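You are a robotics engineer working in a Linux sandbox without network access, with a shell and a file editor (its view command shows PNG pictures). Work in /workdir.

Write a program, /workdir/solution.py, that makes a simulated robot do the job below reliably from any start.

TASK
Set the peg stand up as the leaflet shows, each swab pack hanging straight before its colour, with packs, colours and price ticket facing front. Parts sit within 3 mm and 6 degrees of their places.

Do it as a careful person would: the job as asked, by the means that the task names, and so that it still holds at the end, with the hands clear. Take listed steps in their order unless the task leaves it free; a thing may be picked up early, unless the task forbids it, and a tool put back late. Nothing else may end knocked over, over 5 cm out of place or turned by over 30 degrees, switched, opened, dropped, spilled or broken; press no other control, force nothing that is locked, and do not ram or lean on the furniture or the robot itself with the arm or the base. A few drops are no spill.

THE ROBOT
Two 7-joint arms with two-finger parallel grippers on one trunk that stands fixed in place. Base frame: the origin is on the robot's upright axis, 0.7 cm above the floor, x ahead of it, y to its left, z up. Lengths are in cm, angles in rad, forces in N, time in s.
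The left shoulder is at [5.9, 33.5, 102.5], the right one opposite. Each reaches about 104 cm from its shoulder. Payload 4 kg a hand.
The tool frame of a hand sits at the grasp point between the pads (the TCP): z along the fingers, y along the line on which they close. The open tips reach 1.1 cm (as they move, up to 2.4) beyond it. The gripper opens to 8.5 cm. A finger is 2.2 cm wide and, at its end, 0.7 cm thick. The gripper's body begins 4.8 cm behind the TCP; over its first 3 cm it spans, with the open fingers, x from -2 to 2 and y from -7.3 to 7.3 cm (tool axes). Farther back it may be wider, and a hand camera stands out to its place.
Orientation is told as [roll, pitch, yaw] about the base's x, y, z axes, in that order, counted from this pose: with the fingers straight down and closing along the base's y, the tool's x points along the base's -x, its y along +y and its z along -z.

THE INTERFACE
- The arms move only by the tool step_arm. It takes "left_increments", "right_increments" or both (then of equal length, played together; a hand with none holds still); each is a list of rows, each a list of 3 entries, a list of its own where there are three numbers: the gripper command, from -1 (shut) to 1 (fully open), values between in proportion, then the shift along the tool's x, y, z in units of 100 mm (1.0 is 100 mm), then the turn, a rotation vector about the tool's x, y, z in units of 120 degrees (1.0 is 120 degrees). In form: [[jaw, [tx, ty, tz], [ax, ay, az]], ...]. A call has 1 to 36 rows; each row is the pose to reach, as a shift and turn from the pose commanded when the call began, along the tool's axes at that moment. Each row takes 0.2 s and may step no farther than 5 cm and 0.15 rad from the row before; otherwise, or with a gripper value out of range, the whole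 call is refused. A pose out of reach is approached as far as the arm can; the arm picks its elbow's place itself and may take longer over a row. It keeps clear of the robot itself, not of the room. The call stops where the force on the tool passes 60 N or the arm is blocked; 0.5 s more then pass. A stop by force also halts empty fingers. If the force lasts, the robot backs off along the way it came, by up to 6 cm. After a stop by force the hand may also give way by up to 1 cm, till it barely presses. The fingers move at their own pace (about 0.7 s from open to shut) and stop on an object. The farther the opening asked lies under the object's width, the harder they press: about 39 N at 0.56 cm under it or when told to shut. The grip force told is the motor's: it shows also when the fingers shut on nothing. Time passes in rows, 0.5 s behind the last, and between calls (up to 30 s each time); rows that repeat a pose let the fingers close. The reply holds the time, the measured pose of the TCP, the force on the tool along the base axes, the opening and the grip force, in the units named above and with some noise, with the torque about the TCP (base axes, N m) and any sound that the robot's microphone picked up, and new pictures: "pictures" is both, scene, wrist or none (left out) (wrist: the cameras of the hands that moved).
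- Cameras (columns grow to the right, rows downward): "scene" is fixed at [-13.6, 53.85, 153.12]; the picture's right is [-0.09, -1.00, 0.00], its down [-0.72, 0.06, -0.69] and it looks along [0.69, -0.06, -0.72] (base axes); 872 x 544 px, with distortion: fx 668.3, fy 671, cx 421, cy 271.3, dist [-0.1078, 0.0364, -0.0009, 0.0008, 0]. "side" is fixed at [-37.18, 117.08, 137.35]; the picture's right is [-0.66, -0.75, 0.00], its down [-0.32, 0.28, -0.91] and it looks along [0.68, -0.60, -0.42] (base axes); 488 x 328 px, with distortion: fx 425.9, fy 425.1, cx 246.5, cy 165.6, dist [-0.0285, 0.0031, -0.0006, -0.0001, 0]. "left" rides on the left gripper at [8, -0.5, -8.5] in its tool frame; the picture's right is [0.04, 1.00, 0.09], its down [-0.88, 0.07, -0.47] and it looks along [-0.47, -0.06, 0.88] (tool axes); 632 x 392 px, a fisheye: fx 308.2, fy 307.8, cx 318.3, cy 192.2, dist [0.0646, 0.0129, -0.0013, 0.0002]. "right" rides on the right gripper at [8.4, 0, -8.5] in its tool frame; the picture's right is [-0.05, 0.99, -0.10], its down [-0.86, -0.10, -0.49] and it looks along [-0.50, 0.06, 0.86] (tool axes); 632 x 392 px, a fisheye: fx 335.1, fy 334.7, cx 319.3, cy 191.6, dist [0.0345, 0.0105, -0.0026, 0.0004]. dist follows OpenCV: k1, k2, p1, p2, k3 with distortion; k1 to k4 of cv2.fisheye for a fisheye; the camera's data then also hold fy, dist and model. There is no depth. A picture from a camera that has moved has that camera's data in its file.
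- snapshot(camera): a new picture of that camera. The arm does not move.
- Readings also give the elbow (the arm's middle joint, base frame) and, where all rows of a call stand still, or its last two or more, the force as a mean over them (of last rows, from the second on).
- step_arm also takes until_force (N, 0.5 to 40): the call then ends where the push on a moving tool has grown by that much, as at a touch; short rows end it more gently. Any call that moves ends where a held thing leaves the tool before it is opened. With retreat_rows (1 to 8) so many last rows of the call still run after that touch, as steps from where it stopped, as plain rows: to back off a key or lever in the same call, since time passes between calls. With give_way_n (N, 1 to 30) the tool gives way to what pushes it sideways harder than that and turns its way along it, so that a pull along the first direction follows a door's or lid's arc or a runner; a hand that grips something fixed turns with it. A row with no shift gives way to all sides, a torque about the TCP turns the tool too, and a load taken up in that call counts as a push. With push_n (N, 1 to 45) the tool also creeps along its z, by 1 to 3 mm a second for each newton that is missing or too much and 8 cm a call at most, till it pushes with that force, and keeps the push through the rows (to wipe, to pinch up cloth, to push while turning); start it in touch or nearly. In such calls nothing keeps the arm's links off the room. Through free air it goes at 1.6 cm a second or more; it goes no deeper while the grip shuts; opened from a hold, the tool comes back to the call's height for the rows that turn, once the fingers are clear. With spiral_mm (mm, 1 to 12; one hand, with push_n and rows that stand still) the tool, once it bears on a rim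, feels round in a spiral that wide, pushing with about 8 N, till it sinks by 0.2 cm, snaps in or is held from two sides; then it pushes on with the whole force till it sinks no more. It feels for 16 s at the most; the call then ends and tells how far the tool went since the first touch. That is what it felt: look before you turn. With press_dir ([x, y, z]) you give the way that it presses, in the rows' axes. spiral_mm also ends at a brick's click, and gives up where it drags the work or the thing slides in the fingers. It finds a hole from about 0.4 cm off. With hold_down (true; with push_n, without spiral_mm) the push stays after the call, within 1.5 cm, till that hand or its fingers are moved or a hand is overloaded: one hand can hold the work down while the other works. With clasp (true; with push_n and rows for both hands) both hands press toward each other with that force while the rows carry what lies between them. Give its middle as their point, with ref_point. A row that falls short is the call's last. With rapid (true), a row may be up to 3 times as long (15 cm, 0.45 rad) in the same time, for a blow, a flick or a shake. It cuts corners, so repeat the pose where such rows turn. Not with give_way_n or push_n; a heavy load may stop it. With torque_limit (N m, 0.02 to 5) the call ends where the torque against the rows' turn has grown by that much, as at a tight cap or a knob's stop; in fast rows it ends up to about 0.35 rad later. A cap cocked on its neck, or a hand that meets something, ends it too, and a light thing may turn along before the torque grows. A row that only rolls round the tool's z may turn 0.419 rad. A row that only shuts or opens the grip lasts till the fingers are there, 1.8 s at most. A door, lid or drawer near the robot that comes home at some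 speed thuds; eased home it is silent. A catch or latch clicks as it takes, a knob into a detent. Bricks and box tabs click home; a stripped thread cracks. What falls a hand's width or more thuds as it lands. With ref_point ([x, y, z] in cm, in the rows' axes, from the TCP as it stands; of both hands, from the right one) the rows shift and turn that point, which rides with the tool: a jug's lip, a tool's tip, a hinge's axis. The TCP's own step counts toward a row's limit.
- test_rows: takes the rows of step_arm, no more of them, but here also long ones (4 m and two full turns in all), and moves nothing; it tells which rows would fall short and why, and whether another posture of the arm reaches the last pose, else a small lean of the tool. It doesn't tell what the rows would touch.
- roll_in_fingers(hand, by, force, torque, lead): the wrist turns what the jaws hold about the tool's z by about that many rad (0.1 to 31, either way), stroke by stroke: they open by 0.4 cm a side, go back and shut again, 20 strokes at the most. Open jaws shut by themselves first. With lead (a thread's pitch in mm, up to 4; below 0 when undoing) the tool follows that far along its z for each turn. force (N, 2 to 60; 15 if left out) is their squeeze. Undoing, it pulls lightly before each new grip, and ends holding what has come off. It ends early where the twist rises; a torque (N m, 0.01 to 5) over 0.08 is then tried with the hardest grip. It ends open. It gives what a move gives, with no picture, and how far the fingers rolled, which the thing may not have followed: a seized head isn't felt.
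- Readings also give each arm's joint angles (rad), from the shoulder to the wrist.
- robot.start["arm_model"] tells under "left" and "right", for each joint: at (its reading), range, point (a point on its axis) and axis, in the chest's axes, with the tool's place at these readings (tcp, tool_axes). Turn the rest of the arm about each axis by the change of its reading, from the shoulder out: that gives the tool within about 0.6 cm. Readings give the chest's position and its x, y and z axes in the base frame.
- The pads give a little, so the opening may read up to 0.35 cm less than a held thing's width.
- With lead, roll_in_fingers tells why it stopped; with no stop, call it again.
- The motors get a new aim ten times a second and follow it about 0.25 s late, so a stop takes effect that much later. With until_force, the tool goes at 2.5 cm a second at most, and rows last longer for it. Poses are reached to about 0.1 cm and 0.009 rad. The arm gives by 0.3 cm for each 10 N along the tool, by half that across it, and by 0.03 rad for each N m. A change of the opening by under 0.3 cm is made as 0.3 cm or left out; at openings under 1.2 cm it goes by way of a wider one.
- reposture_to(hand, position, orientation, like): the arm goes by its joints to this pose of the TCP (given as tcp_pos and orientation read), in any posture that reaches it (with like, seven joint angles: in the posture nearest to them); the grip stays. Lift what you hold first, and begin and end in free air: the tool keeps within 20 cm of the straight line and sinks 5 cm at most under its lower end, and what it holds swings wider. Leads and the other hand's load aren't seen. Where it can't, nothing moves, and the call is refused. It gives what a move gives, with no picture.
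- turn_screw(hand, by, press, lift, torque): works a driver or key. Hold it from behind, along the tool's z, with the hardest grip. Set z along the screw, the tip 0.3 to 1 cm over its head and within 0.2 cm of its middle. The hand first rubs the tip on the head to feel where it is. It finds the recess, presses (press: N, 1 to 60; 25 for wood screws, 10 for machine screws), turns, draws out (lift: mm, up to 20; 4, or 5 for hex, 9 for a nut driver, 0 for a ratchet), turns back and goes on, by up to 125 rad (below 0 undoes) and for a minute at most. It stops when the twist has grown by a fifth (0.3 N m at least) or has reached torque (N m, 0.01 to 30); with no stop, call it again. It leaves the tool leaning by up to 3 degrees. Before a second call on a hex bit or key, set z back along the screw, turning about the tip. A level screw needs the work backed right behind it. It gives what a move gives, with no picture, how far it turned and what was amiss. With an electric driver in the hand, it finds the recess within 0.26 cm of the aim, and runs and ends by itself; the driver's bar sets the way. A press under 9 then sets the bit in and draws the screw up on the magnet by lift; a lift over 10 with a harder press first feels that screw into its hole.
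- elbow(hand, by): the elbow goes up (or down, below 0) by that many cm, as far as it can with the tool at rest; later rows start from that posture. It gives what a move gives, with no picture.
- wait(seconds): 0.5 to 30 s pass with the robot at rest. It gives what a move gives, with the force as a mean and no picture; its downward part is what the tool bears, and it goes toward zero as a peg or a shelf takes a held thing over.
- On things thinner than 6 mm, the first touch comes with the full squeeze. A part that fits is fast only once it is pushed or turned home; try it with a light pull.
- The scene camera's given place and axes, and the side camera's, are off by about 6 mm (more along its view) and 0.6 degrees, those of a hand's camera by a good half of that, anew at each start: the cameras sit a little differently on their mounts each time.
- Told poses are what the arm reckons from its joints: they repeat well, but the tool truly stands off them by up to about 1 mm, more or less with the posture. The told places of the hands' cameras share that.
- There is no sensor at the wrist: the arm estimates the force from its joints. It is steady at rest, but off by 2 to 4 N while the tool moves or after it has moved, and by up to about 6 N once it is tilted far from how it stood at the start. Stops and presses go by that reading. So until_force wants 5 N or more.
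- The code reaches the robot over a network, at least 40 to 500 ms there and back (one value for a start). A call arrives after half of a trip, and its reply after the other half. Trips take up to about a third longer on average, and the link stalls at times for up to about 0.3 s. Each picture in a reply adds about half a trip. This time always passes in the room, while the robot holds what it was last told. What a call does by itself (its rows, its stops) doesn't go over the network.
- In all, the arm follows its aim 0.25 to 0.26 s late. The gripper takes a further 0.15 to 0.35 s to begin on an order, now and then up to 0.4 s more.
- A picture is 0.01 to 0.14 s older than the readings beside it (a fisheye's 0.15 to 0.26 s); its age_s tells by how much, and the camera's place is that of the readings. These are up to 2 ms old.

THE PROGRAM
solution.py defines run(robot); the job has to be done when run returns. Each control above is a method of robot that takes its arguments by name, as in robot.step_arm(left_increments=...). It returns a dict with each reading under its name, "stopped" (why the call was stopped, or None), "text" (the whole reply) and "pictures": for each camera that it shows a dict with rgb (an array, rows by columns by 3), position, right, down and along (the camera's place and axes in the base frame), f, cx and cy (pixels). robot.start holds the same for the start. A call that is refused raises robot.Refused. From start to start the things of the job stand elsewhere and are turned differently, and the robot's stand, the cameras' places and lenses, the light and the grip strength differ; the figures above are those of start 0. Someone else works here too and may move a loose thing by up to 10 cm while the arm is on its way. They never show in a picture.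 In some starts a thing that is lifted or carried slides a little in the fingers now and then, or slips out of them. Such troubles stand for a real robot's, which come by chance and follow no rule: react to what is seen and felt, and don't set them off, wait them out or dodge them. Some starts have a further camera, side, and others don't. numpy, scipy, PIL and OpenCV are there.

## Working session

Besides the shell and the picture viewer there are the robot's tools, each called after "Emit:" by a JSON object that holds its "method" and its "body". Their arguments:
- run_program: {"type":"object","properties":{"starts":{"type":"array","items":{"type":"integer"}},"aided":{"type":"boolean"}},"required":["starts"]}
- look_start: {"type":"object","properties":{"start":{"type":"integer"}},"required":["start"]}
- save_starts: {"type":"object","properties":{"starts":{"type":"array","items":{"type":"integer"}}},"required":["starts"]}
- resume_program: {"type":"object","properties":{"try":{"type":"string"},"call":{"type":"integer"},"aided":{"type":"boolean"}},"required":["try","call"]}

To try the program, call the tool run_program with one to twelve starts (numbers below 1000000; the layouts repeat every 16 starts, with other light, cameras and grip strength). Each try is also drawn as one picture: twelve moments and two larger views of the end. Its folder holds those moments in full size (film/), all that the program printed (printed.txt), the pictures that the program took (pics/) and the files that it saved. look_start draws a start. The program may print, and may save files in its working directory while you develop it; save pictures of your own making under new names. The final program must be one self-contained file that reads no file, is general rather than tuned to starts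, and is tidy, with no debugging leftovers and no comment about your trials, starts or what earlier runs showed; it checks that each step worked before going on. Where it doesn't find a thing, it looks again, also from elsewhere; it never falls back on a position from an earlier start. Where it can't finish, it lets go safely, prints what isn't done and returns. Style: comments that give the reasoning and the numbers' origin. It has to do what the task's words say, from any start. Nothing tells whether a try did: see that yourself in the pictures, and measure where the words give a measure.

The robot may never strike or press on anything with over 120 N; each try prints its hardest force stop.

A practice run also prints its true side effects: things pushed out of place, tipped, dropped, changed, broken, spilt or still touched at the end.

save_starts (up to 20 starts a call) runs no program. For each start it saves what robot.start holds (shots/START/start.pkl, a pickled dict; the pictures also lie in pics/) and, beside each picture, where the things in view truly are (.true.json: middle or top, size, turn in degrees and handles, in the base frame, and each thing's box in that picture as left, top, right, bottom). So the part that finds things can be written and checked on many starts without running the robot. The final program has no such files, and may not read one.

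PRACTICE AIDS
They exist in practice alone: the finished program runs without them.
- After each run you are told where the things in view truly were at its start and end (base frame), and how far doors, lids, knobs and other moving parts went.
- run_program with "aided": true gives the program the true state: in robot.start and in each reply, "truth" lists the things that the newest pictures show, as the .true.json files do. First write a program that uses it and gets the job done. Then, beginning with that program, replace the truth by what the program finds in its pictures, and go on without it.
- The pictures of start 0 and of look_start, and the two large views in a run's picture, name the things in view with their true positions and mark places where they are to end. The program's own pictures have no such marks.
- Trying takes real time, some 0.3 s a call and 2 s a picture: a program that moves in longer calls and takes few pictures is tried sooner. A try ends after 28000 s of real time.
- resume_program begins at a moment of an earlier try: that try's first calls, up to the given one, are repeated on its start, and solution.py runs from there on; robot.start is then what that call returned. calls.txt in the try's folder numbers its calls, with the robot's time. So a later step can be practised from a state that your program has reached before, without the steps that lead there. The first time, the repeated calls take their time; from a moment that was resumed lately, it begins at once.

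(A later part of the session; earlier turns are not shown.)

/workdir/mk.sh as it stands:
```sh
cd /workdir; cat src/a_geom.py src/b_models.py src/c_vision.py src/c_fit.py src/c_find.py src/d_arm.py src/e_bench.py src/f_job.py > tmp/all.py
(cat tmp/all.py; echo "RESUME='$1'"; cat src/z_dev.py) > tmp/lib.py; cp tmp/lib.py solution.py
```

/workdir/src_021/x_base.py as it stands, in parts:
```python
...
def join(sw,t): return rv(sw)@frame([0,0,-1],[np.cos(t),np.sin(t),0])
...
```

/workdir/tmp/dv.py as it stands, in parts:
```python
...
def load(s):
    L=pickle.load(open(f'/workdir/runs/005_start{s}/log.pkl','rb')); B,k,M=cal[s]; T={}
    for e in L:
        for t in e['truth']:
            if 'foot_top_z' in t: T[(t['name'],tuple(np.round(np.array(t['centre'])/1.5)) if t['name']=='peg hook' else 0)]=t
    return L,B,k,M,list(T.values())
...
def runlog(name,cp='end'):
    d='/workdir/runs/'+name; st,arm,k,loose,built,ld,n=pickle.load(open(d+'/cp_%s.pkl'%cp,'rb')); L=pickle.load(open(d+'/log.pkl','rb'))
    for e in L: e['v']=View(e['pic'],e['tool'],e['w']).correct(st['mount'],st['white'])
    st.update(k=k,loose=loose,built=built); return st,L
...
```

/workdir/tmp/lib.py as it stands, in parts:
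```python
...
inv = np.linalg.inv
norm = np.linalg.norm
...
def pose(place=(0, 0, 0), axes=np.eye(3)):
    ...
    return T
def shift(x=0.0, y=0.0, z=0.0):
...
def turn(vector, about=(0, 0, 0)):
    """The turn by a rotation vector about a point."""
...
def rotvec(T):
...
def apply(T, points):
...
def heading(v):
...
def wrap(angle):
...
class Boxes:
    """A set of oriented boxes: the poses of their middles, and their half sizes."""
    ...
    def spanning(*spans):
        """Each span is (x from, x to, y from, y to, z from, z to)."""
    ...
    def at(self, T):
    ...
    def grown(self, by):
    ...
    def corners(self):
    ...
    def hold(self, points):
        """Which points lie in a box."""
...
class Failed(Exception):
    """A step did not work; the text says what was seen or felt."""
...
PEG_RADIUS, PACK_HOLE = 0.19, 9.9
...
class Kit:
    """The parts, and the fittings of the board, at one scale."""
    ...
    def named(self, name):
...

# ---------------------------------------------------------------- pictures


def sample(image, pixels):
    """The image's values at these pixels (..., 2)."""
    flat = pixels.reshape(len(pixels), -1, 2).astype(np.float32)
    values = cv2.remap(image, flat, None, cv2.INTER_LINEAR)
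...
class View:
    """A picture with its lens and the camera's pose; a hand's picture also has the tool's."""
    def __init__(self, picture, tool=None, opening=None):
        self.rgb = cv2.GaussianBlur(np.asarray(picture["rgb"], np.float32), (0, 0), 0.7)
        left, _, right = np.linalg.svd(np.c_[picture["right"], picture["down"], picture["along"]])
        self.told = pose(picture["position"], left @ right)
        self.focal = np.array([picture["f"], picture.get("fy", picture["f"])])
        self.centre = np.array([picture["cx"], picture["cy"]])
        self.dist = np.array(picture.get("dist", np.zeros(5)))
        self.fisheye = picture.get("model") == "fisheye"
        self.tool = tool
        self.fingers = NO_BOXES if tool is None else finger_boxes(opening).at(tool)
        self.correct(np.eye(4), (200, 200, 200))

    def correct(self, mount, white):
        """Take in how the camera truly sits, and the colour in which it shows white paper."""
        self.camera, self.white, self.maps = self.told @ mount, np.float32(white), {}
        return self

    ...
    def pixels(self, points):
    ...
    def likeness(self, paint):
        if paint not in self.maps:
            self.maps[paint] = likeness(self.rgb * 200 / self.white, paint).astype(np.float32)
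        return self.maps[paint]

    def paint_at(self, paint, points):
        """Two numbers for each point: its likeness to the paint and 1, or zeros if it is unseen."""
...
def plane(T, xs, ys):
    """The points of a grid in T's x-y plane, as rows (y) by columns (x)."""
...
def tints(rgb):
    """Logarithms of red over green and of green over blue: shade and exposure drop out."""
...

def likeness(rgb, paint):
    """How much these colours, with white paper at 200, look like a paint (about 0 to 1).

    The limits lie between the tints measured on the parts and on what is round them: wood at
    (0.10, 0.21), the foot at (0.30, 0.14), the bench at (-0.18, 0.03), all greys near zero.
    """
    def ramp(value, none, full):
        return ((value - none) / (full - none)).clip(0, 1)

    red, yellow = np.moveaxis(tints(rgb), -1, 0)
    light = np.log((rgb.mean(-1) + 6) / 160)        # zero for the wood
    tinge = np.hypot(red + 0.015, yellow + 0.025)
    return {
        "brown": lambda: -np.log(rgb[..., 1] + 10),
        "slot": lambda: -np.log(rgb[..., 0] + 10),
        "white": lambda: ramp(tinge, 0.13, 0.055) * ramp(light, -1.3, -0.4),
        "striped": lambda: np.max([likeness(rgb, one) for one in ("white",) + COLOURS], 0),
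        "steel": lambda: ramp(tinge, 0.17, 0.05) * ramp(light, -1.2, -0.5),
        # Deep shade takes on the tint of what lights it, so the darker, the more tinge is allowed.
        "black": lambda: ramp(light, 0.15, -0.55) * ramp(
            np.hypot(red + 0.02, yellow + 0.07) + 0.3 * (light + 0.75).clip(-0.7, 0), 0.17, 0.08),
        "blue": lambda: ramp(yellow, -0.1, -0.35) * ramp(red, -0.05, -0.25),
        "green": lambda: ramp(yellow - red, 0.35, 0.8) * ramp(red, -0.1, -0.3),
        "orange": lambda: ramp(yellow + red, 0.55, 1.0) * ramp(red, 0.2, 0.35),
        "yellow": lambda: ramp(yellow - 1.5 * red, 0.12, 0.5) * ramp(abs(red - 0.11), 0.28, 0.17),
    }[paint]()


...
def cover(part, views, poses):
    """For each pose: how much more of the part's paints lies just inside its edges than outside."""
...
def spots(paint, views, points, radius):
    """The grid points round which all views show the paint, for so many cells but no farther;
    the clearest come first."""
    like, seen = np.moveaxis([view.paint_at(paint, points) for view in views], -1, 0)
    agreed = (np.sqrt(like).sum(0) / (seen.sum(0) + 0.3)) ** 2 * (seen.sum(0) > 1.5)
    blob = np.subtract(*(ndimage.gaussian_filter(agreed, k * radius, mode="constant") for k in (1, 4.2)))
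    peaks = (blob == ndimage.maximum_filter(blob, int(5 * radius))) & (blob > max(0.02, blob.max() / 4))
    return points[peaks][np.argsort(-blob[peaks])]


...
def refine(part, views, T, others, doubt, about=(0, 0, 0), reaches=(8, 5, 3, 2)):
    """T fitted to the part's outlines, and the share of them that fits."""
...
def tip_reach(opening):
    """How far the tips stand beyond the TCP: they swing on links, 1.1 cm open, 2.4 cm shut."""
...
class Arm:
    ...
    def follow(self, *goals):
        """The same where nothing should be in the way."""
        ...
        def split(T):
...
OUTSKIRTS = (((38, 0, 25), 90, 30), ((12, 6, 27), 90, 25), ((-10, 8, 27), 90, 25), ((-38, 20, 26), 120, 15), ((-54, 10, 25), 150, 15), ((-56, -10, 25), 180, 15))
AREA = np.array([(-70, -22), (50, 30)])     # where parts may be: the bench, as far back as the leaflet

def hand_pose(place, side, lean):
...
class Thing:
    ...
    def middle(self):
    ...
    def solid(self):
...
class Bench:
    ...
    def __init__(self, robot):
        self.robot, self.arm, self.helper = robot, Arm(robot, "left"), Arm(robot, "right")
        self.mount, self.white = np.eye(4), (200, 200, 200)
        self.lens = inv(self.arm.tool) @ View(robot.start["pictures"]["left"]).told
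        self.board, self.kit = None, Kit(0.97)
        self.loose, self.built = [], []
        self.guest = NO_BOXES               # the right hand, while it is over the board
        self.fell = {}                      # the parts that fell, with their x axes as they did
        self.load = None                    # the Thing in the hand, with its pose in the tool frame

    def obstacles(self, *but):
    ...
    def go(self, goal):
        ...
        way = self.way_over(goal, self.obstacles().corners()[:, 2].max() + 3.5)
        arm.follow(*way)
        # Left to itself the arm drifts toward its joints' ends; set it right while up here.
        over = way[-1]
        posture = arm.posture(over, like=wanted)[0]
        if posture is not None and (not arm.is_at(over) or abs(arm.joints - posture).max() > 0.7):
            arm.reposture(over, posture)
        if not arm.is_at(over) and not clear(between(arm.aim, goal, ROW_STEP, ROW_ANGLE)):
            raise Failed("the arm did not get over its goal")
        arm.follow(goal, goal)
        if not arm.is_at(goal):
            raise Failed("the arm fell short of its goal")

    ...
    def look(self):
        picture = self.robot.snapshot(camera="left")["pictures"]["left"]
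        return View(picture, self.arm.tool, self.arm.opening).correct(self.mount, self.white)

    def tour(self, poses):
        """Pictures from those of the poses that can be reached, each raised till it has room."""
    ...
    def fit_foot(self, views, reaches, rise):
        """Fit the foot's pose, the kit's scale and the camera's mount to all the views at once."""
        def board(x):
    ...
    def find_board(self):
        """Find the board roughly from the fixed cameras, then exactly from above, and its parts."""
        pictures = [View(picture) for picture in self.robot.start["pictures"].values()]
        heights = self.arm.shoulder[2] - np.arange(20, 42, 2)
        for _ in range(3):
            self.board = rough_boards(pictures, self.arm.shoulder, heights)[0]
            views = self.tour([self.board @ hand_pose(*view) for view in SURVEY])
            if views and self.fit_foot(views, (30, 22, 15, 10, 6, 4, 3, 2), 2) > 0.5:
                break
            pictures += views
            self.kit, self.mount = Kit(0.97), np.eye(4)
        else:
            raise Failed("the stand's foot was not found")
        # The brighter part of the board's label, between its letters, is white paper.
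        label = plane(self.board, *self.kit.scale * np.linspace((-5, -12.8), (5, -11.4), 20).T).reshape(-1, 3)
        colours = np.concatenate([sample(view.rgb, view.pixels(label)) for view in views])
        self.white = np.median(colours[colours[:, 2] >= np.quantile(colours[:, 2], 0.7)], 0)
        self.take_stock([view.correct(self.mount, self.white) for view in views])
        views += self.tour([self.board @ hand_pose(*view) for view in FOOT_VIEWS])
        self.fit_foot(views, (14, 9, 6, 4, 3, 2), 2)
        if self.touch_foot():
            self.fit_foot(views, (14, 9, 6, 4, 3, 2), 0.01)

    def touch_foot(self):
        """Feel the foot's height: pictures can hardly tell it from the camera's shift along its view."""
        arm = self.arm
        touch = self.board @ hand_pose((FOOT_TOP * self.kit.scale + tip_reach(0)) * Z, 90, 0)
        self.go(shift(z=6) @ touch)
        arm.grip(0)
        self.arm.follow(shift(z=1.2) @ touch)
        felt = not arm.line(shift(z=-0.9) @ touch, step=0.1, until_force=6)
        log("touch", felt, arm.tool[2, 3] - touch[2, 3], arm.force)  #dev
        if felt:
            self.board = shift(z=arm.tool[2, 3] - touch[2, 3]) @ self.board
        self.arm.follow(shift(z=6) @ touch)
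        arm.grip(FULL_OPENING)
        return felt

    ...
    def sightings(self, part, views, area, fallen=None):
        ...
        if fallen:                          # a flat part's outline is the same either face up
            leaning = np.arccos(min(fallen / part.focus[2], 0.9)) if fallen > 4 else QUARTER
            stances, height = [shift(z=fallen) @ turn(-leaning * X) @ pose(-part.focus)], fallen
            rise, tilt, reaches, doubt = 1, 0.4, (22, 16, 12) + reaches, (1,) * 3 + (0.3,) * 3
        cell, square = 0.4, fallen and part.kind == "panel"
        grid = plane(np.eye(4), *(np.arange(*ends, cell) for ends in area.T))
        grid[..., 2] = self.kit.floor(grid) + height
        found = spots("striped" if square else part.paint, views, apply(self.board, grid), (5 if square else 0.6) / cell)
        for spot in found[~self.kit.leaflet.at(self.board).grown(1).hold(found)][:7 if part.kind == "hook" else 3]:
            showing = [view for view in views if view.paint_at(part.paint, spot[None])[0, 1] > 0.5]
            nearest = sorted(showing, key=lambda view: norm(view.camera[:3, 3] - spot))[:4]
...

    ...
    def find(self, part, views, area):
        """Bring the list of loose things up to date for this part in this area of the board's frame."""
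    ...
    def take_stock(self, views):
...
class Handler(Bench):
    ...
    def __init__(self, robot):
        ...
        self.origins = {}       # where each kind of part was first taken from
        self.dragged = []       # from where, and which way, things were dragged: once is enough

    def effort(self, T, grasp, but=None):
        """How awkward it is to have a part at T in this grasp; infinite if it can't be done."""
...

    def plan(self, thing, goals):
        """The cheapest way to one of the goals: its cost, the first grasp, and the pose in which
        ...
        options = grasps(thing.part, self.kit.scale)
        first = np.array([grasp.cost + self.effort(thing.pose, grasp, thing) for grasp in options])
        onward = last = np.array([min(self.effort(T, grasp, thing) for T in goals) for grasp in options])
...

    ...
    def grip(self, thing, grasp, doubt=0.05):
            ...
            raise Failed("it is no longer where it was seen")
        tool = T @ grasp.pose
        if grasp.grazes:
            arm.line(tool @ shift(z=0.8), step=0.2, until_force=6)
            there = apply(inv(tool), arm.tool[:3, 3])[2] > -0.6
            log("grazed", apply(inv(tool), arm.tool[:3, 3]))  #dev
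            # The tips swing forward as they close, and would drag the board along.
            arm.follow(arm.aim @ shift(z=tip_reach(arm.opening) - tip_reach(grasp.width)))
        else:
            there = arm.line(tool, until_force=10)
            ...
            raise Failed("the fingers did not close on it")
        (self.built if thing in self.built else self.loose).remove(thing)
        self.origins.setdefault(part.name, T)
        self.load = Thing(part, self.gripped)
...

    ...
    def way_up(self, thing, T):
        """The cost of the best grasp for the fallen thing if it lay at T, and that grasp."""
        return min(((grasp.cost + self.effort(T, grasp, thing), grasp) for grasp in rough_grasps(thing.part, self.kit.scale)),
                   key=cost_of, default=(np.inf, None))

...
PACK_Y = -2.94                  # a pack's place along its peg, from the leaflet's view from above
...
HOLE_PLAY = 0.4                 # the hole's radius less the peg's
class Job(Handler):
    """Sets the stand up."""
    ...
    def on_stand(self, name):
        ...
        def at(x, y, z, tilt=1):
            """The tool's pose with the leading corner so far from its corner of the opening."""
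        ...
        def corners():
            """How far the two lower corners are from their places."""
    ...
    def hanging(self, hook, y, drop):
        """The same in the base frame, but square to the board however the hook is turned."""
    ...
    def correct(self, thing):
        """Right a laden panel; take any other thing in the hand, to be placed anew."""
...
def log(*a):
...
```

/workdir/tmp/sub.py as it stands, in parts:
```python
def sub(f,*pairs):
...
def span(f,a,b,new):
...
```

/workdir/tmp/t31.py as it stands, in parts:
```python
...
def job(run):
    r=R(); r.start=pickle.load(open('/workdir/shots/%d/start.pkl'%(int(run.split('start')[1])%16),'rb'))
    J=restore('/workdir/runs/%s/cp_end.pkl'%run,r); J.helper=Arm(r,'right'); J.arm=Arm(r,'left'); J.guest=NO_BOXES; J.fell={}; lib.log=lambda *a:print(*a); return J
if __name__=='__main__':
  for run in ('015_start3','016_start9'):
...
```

View /workdir/tmp/a.jpg

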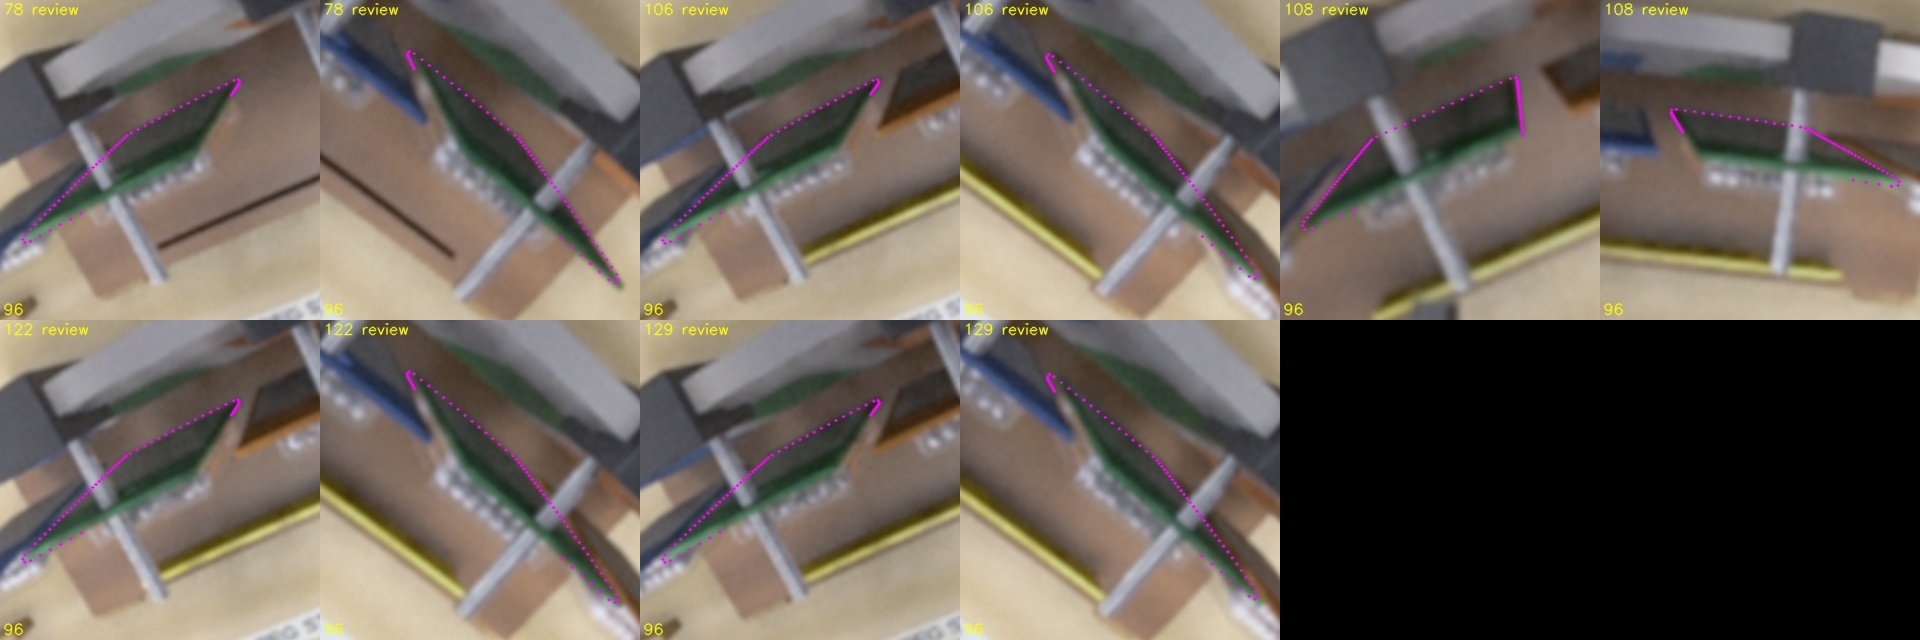

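```bash
cd /workdir/tmp; cat > t53.py <<'E'
from t31 import *
for s in (96,97,99,100,101,102):
    run='025_start%d'%s; J=job(run); st,L=runlog(run); k=J.kit.scale; n5=pickle.load(open('/workdir/runs/%s/cp_s5.pkl'%run,'rb'))[-1]; n6=pickle.load(open('/workdir/runs/%s/cp_s6.pkl'%run,'rb'))[-1]
    H=sorted(J.on_stand('hook'),key=lambda h:h.middle@J.board[:3,0]); out=[]
    for n,h,c in ((n5,H[1],'green'),(n6,H[2],'orange'),(n6,H[1],'green')):
        V=[e['v'] for e in L if e['n']<=n][-2:]; P=J.hanging(h,PACK_Y*k,HOLE_PLAY*k); p=J.kit.packs[c]; O=J.obstacles(*J.on_stand(p.name))
        T,sh=max((refine(p,V,P@shift(y=y),O,(0.2, 0.3, 0.15, 0.01, 0.015, 0.08),PACK_HOLE*k*Z,(14, 10, 7, 5, 3, 2)) for y in (0,-2,-1,1)),key=share_of); out.append('%s %.2f %.2f'%(c,sh,cover(p,V,T[None])[0]))
    print(s,out)
E
python3 t53.py
cat > e9.py <<'E'
from sub import *
sub('c_vision.py',('self.correct(np.eye(4), (200, 200, 200))','self.correct(np.eye(4), USUAL_PALETTE)'),
('''    def correct(self, mount, white):
        """Take in how the camera truly sits, and the colour in which it shows white paper."""
        self.camera, self.white, self.maps = self.told @ mount, np.float32(white), {}
''','''    def correct(self, mount, palette):
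        """Take in how the camera truly sits, and how it shows white paper, the board and the bench."""
        self.camera, self.palette, self.maps = self.told @ mount, palette, {}
        self.white = palette[0]  #dev
'''),('likeness(self.rgb * 200 / self.white, paint)','likeness(self.rgb, self.palette, paint)'),
('''pictures


def sample''','''pictures

USUAL_PALETTE = np.float32([(200, 200, 200), (158, 140, 112), (118, 142, 138)])


def sample'''),
('''def likeness(rgb, paint):
    """How much these colours, with white paper at 200, look like a paint (about 0 to 1).
''','''def likeness(rgb, palette, paint):
    """How much these colours look like a paint (about 0 to 1).
'''),('''    red, yellow = np.moveaxis(tints(rgb), -1, 0)
''','''    def tinge(grey):
        """How far the tints are from this grey; board and bench count as 0.22, however pale."""
        off, backdrops = tints(rgb) - grey, tints(palette[1:]) - grey
        return np.maximum(0.8 * norm(off, axis=-1), 0.22 * (off @ backdrops.T / (backdrops ** 2).sum(1)).max(-1))

    rgb, palette = rgb * 200 / palette[0], palette * 200 / palette[0]
    red, yellow = np.moveaxis(tints(rgb), -1, 0)
'''),('''    tinge = np.hypot(red + 0.015, yellow + 0.025)
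''',''),('ramp(tinge, 0.13, 0.055)','ramp(tinge((-0.015, -0.025)), 0.17, 0.05)'),('ramp(tinge, 0.17, 0.05)','ramp(tinge((-0.015, -0.025)), 0.17, 0.05)'),
('np.hypot(red + 0.02, yellow + 0.07)','tinge((-0.02, -0.07))'),('likeness(rgb, one)','likeness(rgb, palette, one)'))
span('e_bench.py','''        # The brighter part of the board's label''','''        views += self.tour([self.board @ hand_pose(*view) for view in FOOT''','''        self.take_colours(views)
        self.take_stock(views)
''')
sub('e_bench.py',('self.mount, self.white = np.eye(4), (200, 200, 200)','self.mount, self.palette = np.eye(4), USUAL_PALETTE'),('.correct(self.mount, self.white)','.correct(self.mount, self.palette)'),
('''    def touch_foot(self):''','''    def take_colours(self, views):
        """See how the camera shows the board's white label, the board and the bench."""
        def seen(*corners):
            """The colours in this area, and their usual ratios where the picture isn't burnt out."""
            points = plane(self.board, *self.kit.scale * np.linspace(*corners, 20).T).reshape(-1, 3)
            colours = 1 + np.concatenate([sample(view.rgb, view.pixels(points))[view.paint_at("brown", points)[:, 1] > 0.9]
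                                          for view in views])
            sound = colours[colours.max(1) <= max(245, np.quantile(colours.max(1), 0.1))]
            return colours, np.median(sound / sound.sum(1, keepdims=True), 0)

        areas = (((-5, -12.8), (5, -11.4)), ((-33, -11), (33, -8)), ((-42, -17), (-38, 17)))
        # Between its letters the label is brightest; the level is read from the darkest channel.
        self.palette = np.float32([ratios * np.quantile(colours[:, ratios.argmin()], 0.85) / ratios.min()
                                   for colours, ratios in itertools.starmap(seen, areas)])
        for view in views:
            view.correct(self.mount, self.palette)

    def touch_foot(self):'''),
('''        for spot in found[~self.kit.leaflet.at(self.board).grown(1).hold(found)][:7 if part.kind == "hook" else 3]:
''','''        elsewhere = self.kit.leaflet.grown(1) + Boxes.spanning((-200, 200, -200, BENCH_EDGE, -50, 50))
        for spot in found[~elsewhere.at(self.board).hold(found)][:9 if part.kind == "hook" else 3]:
'''),('''AREA = np.array''','''BENCH_EDGE = -19.5
AREA = np.array'''))
sub('c_find.py',('''    blob = np.subtract(*(ndimage.gaussian_filter(agreed, k * radius, mode="constant") for k in (1, 4.2)))
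''','''    blob = ndimage.gaussian_filter(agreed, radius, mode="constant") - ndimage.gaussian_filter(agreed, 4.2 * radius)
'''))
sub('f_job.py',('''            there = apply(inv(tool), arm.tool[:3, 3])[2] > -0.6
''','''            depth = (inv(tool) @ arm.tool)[2, 3]
            there = depth > -0.6
'''),('''            # The tips swing forward as they close, and would drag the board along.
            arm.follow(arm.aim @ shift(z=tip_reach(arm.opening) - tip_reach(grasp.width)))
''','''            # The tips swing forward as they close; pressed down hard, they would drag the board.
            arm.follow(arm.aim @ shift(z=np.clip(0.35 - depth, tip_reach(arm.opening) - tip_reach(grasp.width), 0)))
'''),('''        tool = T @ grasp.pose
        if grasp.grazes:''','''        tool = T @ grasp.pose
        self.missed.append(tool)
        if grasp.grazes:'''),('''        (self.built if thing in self.built else self.loose).remove(thing)
''','''        self.missed.pop()
        (self.built if thing in self.built else self.loose).remove(thing)
'''),('''        self.dragged = []  ''','''        self.missed = []        # the tool's poses at the grips that failed
        self.dragged = []  '''),
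('''    def plan(self, thing, goals):''','''    def taking(self, thing, T, grasp):
        """The cost of taking the thing at T with this grasp, which is shunned if it has failed there."""
        tool = T @ grasp.pose
        misses = sum(norm((tool - other)[:3, 3]) < 1 and tool[:3, 2] @ other[:3, 2] > 0.97 for other in self.missed)
        return np.inf if misses and grasp.rough else grasp.cost + self.effort(T, grasp, thing) + 2 * misses

    def plan(self, thing, goals):'''),('[grasp.cost + self.effort(thing.pose, grasp, thing) for grasp in options]','[self.taking(thing, thing.pose, grasp) for grasp in options]'),
('((grasp.cost + self.effort(T, grasp, thing), grasp) for grasp in rough','((self.taking(thing, T, grasp), grasp) for grasp in rough'))
sub('e_bench.py',('''            raise Failed("the arm did not get over its goal")''','''            log("short", (inv(self.board) @ over)[:3, 3], (inv(over) @ arm.tool)[:3, 3], rotvec(inv(over) @ arm.tool), arm.joints, posture)  #dev
            raise Failed("the arm did not get over its goal")'''))
E
cp lib.py lib_old.py; python3 e9.py; cd ..; sh mk.sh; cd tmp
sed -i "s/correct(st\['mount'\],st\['white'\])/correct(st['mount'],st['palette'] if 'palette' in st else USUAL_PALETTE*np.float32(st['white'])\/200)/" dv.py
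cat > reg.py <<'E'
# reg.py lib glob... : survey + inspect regression on recorded runs
import sys,glob,pickle,importlib,time,multiprocessing as mp,numpy as np,cv2
cv2.setNumThreads(1); M=importlib.import_module(sys.argv[1]); M.log=M.report=lambda *a:None; inv=np.linalg.inv; norm=np.linalg.norm
class R: start=pickle.load(open('/workdir/shots/0/start.pkl','rb'))
def mid(t,k):
    C=t.part.solid.corners(); return M.apply(t.pose,(C.min(0)+C.max(0))/2 if t.part.kind!='pack' else np.array([0,-.7,5.6])*k)
def score(J,tr,lim):
    key=tr['name'].split()[-1] if 'pack' not in tr['name'] else tr['name'].split()[0]
    F=[t for t in J.loose if key in t.part.name]; t=min(F,key=lambda t:norm(mid(t,J.kit.scale)-tr['centre']),default=None)
    e=99 if t is None else norm(mid(t,J.kit.scale)-tr['centre'])
    if e>5: return key[:2]+'MISS',None
    flip=tr['tilt']<20 and abs(M.wrap(M.heading(t.pose[:3,0])-np.radians(tr['yaw'])))>.3
    return '%s%d'%(key[0],100*t.merit)+('(e%.1f)'%e if e>lim else '')+('FLIP' if flip and lim<1 else ''),t
def one(d):
    L=pickle.load(open(d+'/log.pkl','rb')); st,_,k,*_=pickle.load(open(d+'/cp_board.pkl','rb')); J=M.Job(R); J.board=st['board']@M.shift(.5,-.6,.5)@M.turn(.02*M.Z)
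    V=[M.View(e['pic'],e['tool'],e['w']) for e in L[:6]]; sh=J.fit_foot(V,(30, 22, 15, 10, 6, 4, 3, 2),2)
    if hasattr(J,'take_colours'): J.take_colours(V); pal=J.palette
    else: pal=st['white'] if 'white' in st else st['palette'][0]; V=[v.correct(J.mount,pal) for v in V]
    J.take_stock(V); T={(t['name'],tuple(np.round(np.array(t['centre'])/2))):t for e in L[:6] for t in e['truth'] if t['name'].split()[-1] in('hook','pack','panel','ticket')}
    S=[score(J,t,1.5) for _,t in sorted(T.items(),key=lambda a:a[0][0])]; out='%s f%d %s'%(d.split('/')[-1].replace('start',''),100*sh,' '.join(s for s,_ in S))
    out+=''.join(' +%s%d'%(t.part.name[0],100*t.merit) for t in J.loose if all(t is not x for _,x in S))+' |'
    J.board,J.kit,J.mount=st['board'],M.Kit(k),st['mount']; E=[e for e in L if 'inspect' in e['tag']]; i=0; n=0
    while i+2<len(E) and n<11:
        G=E[i:i+3]
        if L.index(G[2],0) -L.index(G[0],0)!=2 if False else G[2]['n']-G[0]['n']>9: i+=1; continue
        i+=3; V=[M.View(e['pic'],e['tool'],e['w']).correct(J.mount,pal) for e in G]
        C=[t for t in G[1]['truth'] if t['name'].split()[-1] in('hook','pack','panel','ticket') and (t['tilt']<10 or 'hook' in t['name']) and t['centre'][2]<J.board[2,3]+9.8]
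        off=lambda t:sum(norm(v.pixels(np.array([t['centre']])+(0,0,.2*t['size'][2]))[0]-(316,165)) for v in V)
        tr=min(C,key=off,default=None)
        if tr is None or off(tr)>420: continue
        name=tr['name'].replace('swab ','').replace('back ','').replace('peg ','').replace('price ',''); J.loose=[]; n+=1
        J.find(J.kit.named(name),V,(M.apply(inv(J.board),tr['centre'])[:2]+[[-9],[9]]).clip(*M.AREA)); out+=' '+score(J,tr,.35)[0]
    return out
if __name__=='__main__':
    D={}
    for g in sys.argv[2:]:
        for d in sorted(glob.glob('/workdir/runs/'+g)): D.setdefault(d.split('start')[1],d)
    with mp.Pool(2) as p:
        for o in p.imap(one,D.values()): print(o,flush=True)
E
export OMP_NUM_THREADS=1; time python3 reg.py lib_old '025*' '013*' '021*'; time python3 reg.py lib '025*' '013*' '021*'
```

```text
96 ['green 0.00 0.00', 'orange 0.02 -0.03', 'green 0.36 0.28']
97 ['green 0.00 0.00', 'orange 0.07 0.00', 'green 0.37 0.26']
99 ['green 0.00 0.00', 'orange 0.08 0.00', 'green 0.37 0.28']
100 ['green 0.00 0.00', 'orange 0.05 -0.00', 'green 0.32 0.21']
101 ['green 0.00 0.00', 'orange 0.09 -0.03', 'green 0.37 0.27']
102 ['green 0.00 0.00', 'orange 0.07 0.00', 'green 0.37 0.34']
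025_100 f74 p29 b16 grMISS o24 h26 h24 h24 t22 | t17FLIP h39 h30 h32 b24 g25 o32 t57
025_101 f74 p37 b13 g10(e4.0) o31 h16 h29 h31 t25 | t19FLIP h34 h34 h35 h37 h51 b25 g36 o35 t58
025_102 f75 p32 b28 g15 o30 h24 hoMISS h33 t43 | t22FLIP h28 h30 h26 h36 h35 b35 g36 o35 t64
025_103 f77 p23 b13 g7 o37 h24 hoMISS h23 t21 | t18FLIP h23 h26
025_96 f74 p32 b12 g10 o36 h25 hoMISS h24 t25 | t19FLIP h27 h35 h32 h32 h44 b18 g33 o39 t57 t19
025_97 f79 p26 b22 g11 o25 h44 h46 h37 t42 | t21 h56 h46 h8(e0.6)FLIP h46 h61 b39 g32 o29 t64
025_98 f74 p16 b9 g6 o29 hoMISS hoMISS h14 t22 |
025_99 f80 p35 b19 g15 o34 h43 h56 h43 t21 | t15FLIP h30 h15 h41 b34 g36 o31 t65
013_0 f81 p25 b26 g13(e1.6) o34 h24 hoMISS h35 t18 | t20FLIP h37 t55FLIP h22 h22 h44 b45 g36
013_2 f77 p32 b19 g13 o21 h28 hoMISS h25 t30 | t19FLIP h43 h51 h42 b28 g23 o23 t64
013_5 f75 p24 b14 g8 o25 h20 h13 h37 t16 | t16FLIP h26 h35 h44 paMISS h38 b30 paMISS
013_6 f74 p33 b12 g9 o25 h30 hoMISS h24 t20 | t17FLIP h25 h29 h30 h44 h44 b24 g25 g28 g24
021_13 f75 p33 b24 g14 o29 hoMISS hoMISS hoMISS t36 | t19FLIP h33 h34 h38 h24 h46 h25
021_15 f73 p32 b17 g15 o19 h32 h40 h33 t23 | t16FLIP h33 h44 h41 h32 b33 g28 o17 t52
021_8 f75 p18 b20 g17 o32 hoMISS h45 h26 t34 | t10(e0.5) h33 h43 h33 h18 h17 h18 h18 h17 h18 h16
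025_100 f74 p30 b16 g7 o24 h30 h29 h30 t26 | t18FLIP h46 h38 h32 b26 g27 o32 t56
025_101 f74 p39 b12 g14 o32 h17 h30 h40 t26 | t19FLIP h39 h45 h46 h40 h51 b25 g38 o35 t58
025_102 f75 p31 b27 g16 o32 h25 h49 h32 t43 | t22FLIP h27 h30 h25 h37 h44 b35 g36 o36 t64
025_103 f77 p30 b15 g9 o36 h29 h27 h24 t20 | t18FLIP h26 h27
025_96 f74 p32 b12 g13 o36 h30 h31 h27 t20 | t19FLIP h38 h36 h33 h38 h46 b19 g34 o39 t56 t18(e0.4)
025_97 f79 p26 b20 g12 o28 h46 h49 h41 t42 | t21 h56 h47 h44(e0.4) h47 h61 b38 g32 o29 t64
025_98 f74 p31 b12 g11 o24 h26 hoMISS h28 t24 |
025_99 f80 p34 b18 g14 o35 h43 h57 h45 t22 | t16FLIP h31 h19 h41 b32 g36 o32 t65
013_0 f81 p26 b26 g15(e1.6) o34 h30 h18 h39 t19 | t20FLIP h40 t55 h27 h33 h43 b46 g36
013_2 f77 p33 b17 g10(e1.5) o20 h32 h22 h29 t30 | t19FLIP h48 h53 h44 b28 g23 o24 t64
013_5 f75 p29 b15 g9 o24 h22 h23 h44 t14 +h6 | t17FLIP h36 h40 h45 paMISS h40 b31 paMISS
013_6 f74 p33 b11 g12 o25 h32 h33 h24 t20 | t18FLIP h27 h32 h31 h44 h44 b23 g26 g28 g25
021_13 f75 p35 b24 g15 o30 h21 h38 h37 t37 | t20FLIP h35 h38 h42 h22 h47 h26
021_15 f73 p32 b12 g15 o24 h35 h43 h34 t23 | t16FLIP h35 h48 h42 h33 b29 g27 o26 t53
021_8 f75 p19 b18 g17 o34 h27 h48 h31 t34 | t10(e0.4) h38 h45 h37 h18 h20 h17 h20 h18 h19 h18
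real	2m48.807s
user	5m10.899s
sys	0m2.744s

real	2m26.685s
user	4m26.268s
sys	0m3.238s
```

```bash
cd /workdir && ls && wc -l src/*.py && ls runs | tail -5
```

```text
final.sh
mk.sh
pics
runs
shots
solution.py
src
src_014
src_017
src_021
start0
tmp
     6 src/0_head.py
   158 src/a_geom.py
   107 src/b_models.py
    91 src/c_find.py
    67 src/c_fit.py
   147 src/c_vision.py
   166 src/d_arm.py
   338 src/e_bench.py
   854 src/f_job.py
    46 src/x1.py
    31 src/x2.py
    18 src/x3.py
    43 src/x_base.py
    72 src/z_dev.py
  2144 total
025_start103
025_start96
025_start97
025_start98
025_start99
```

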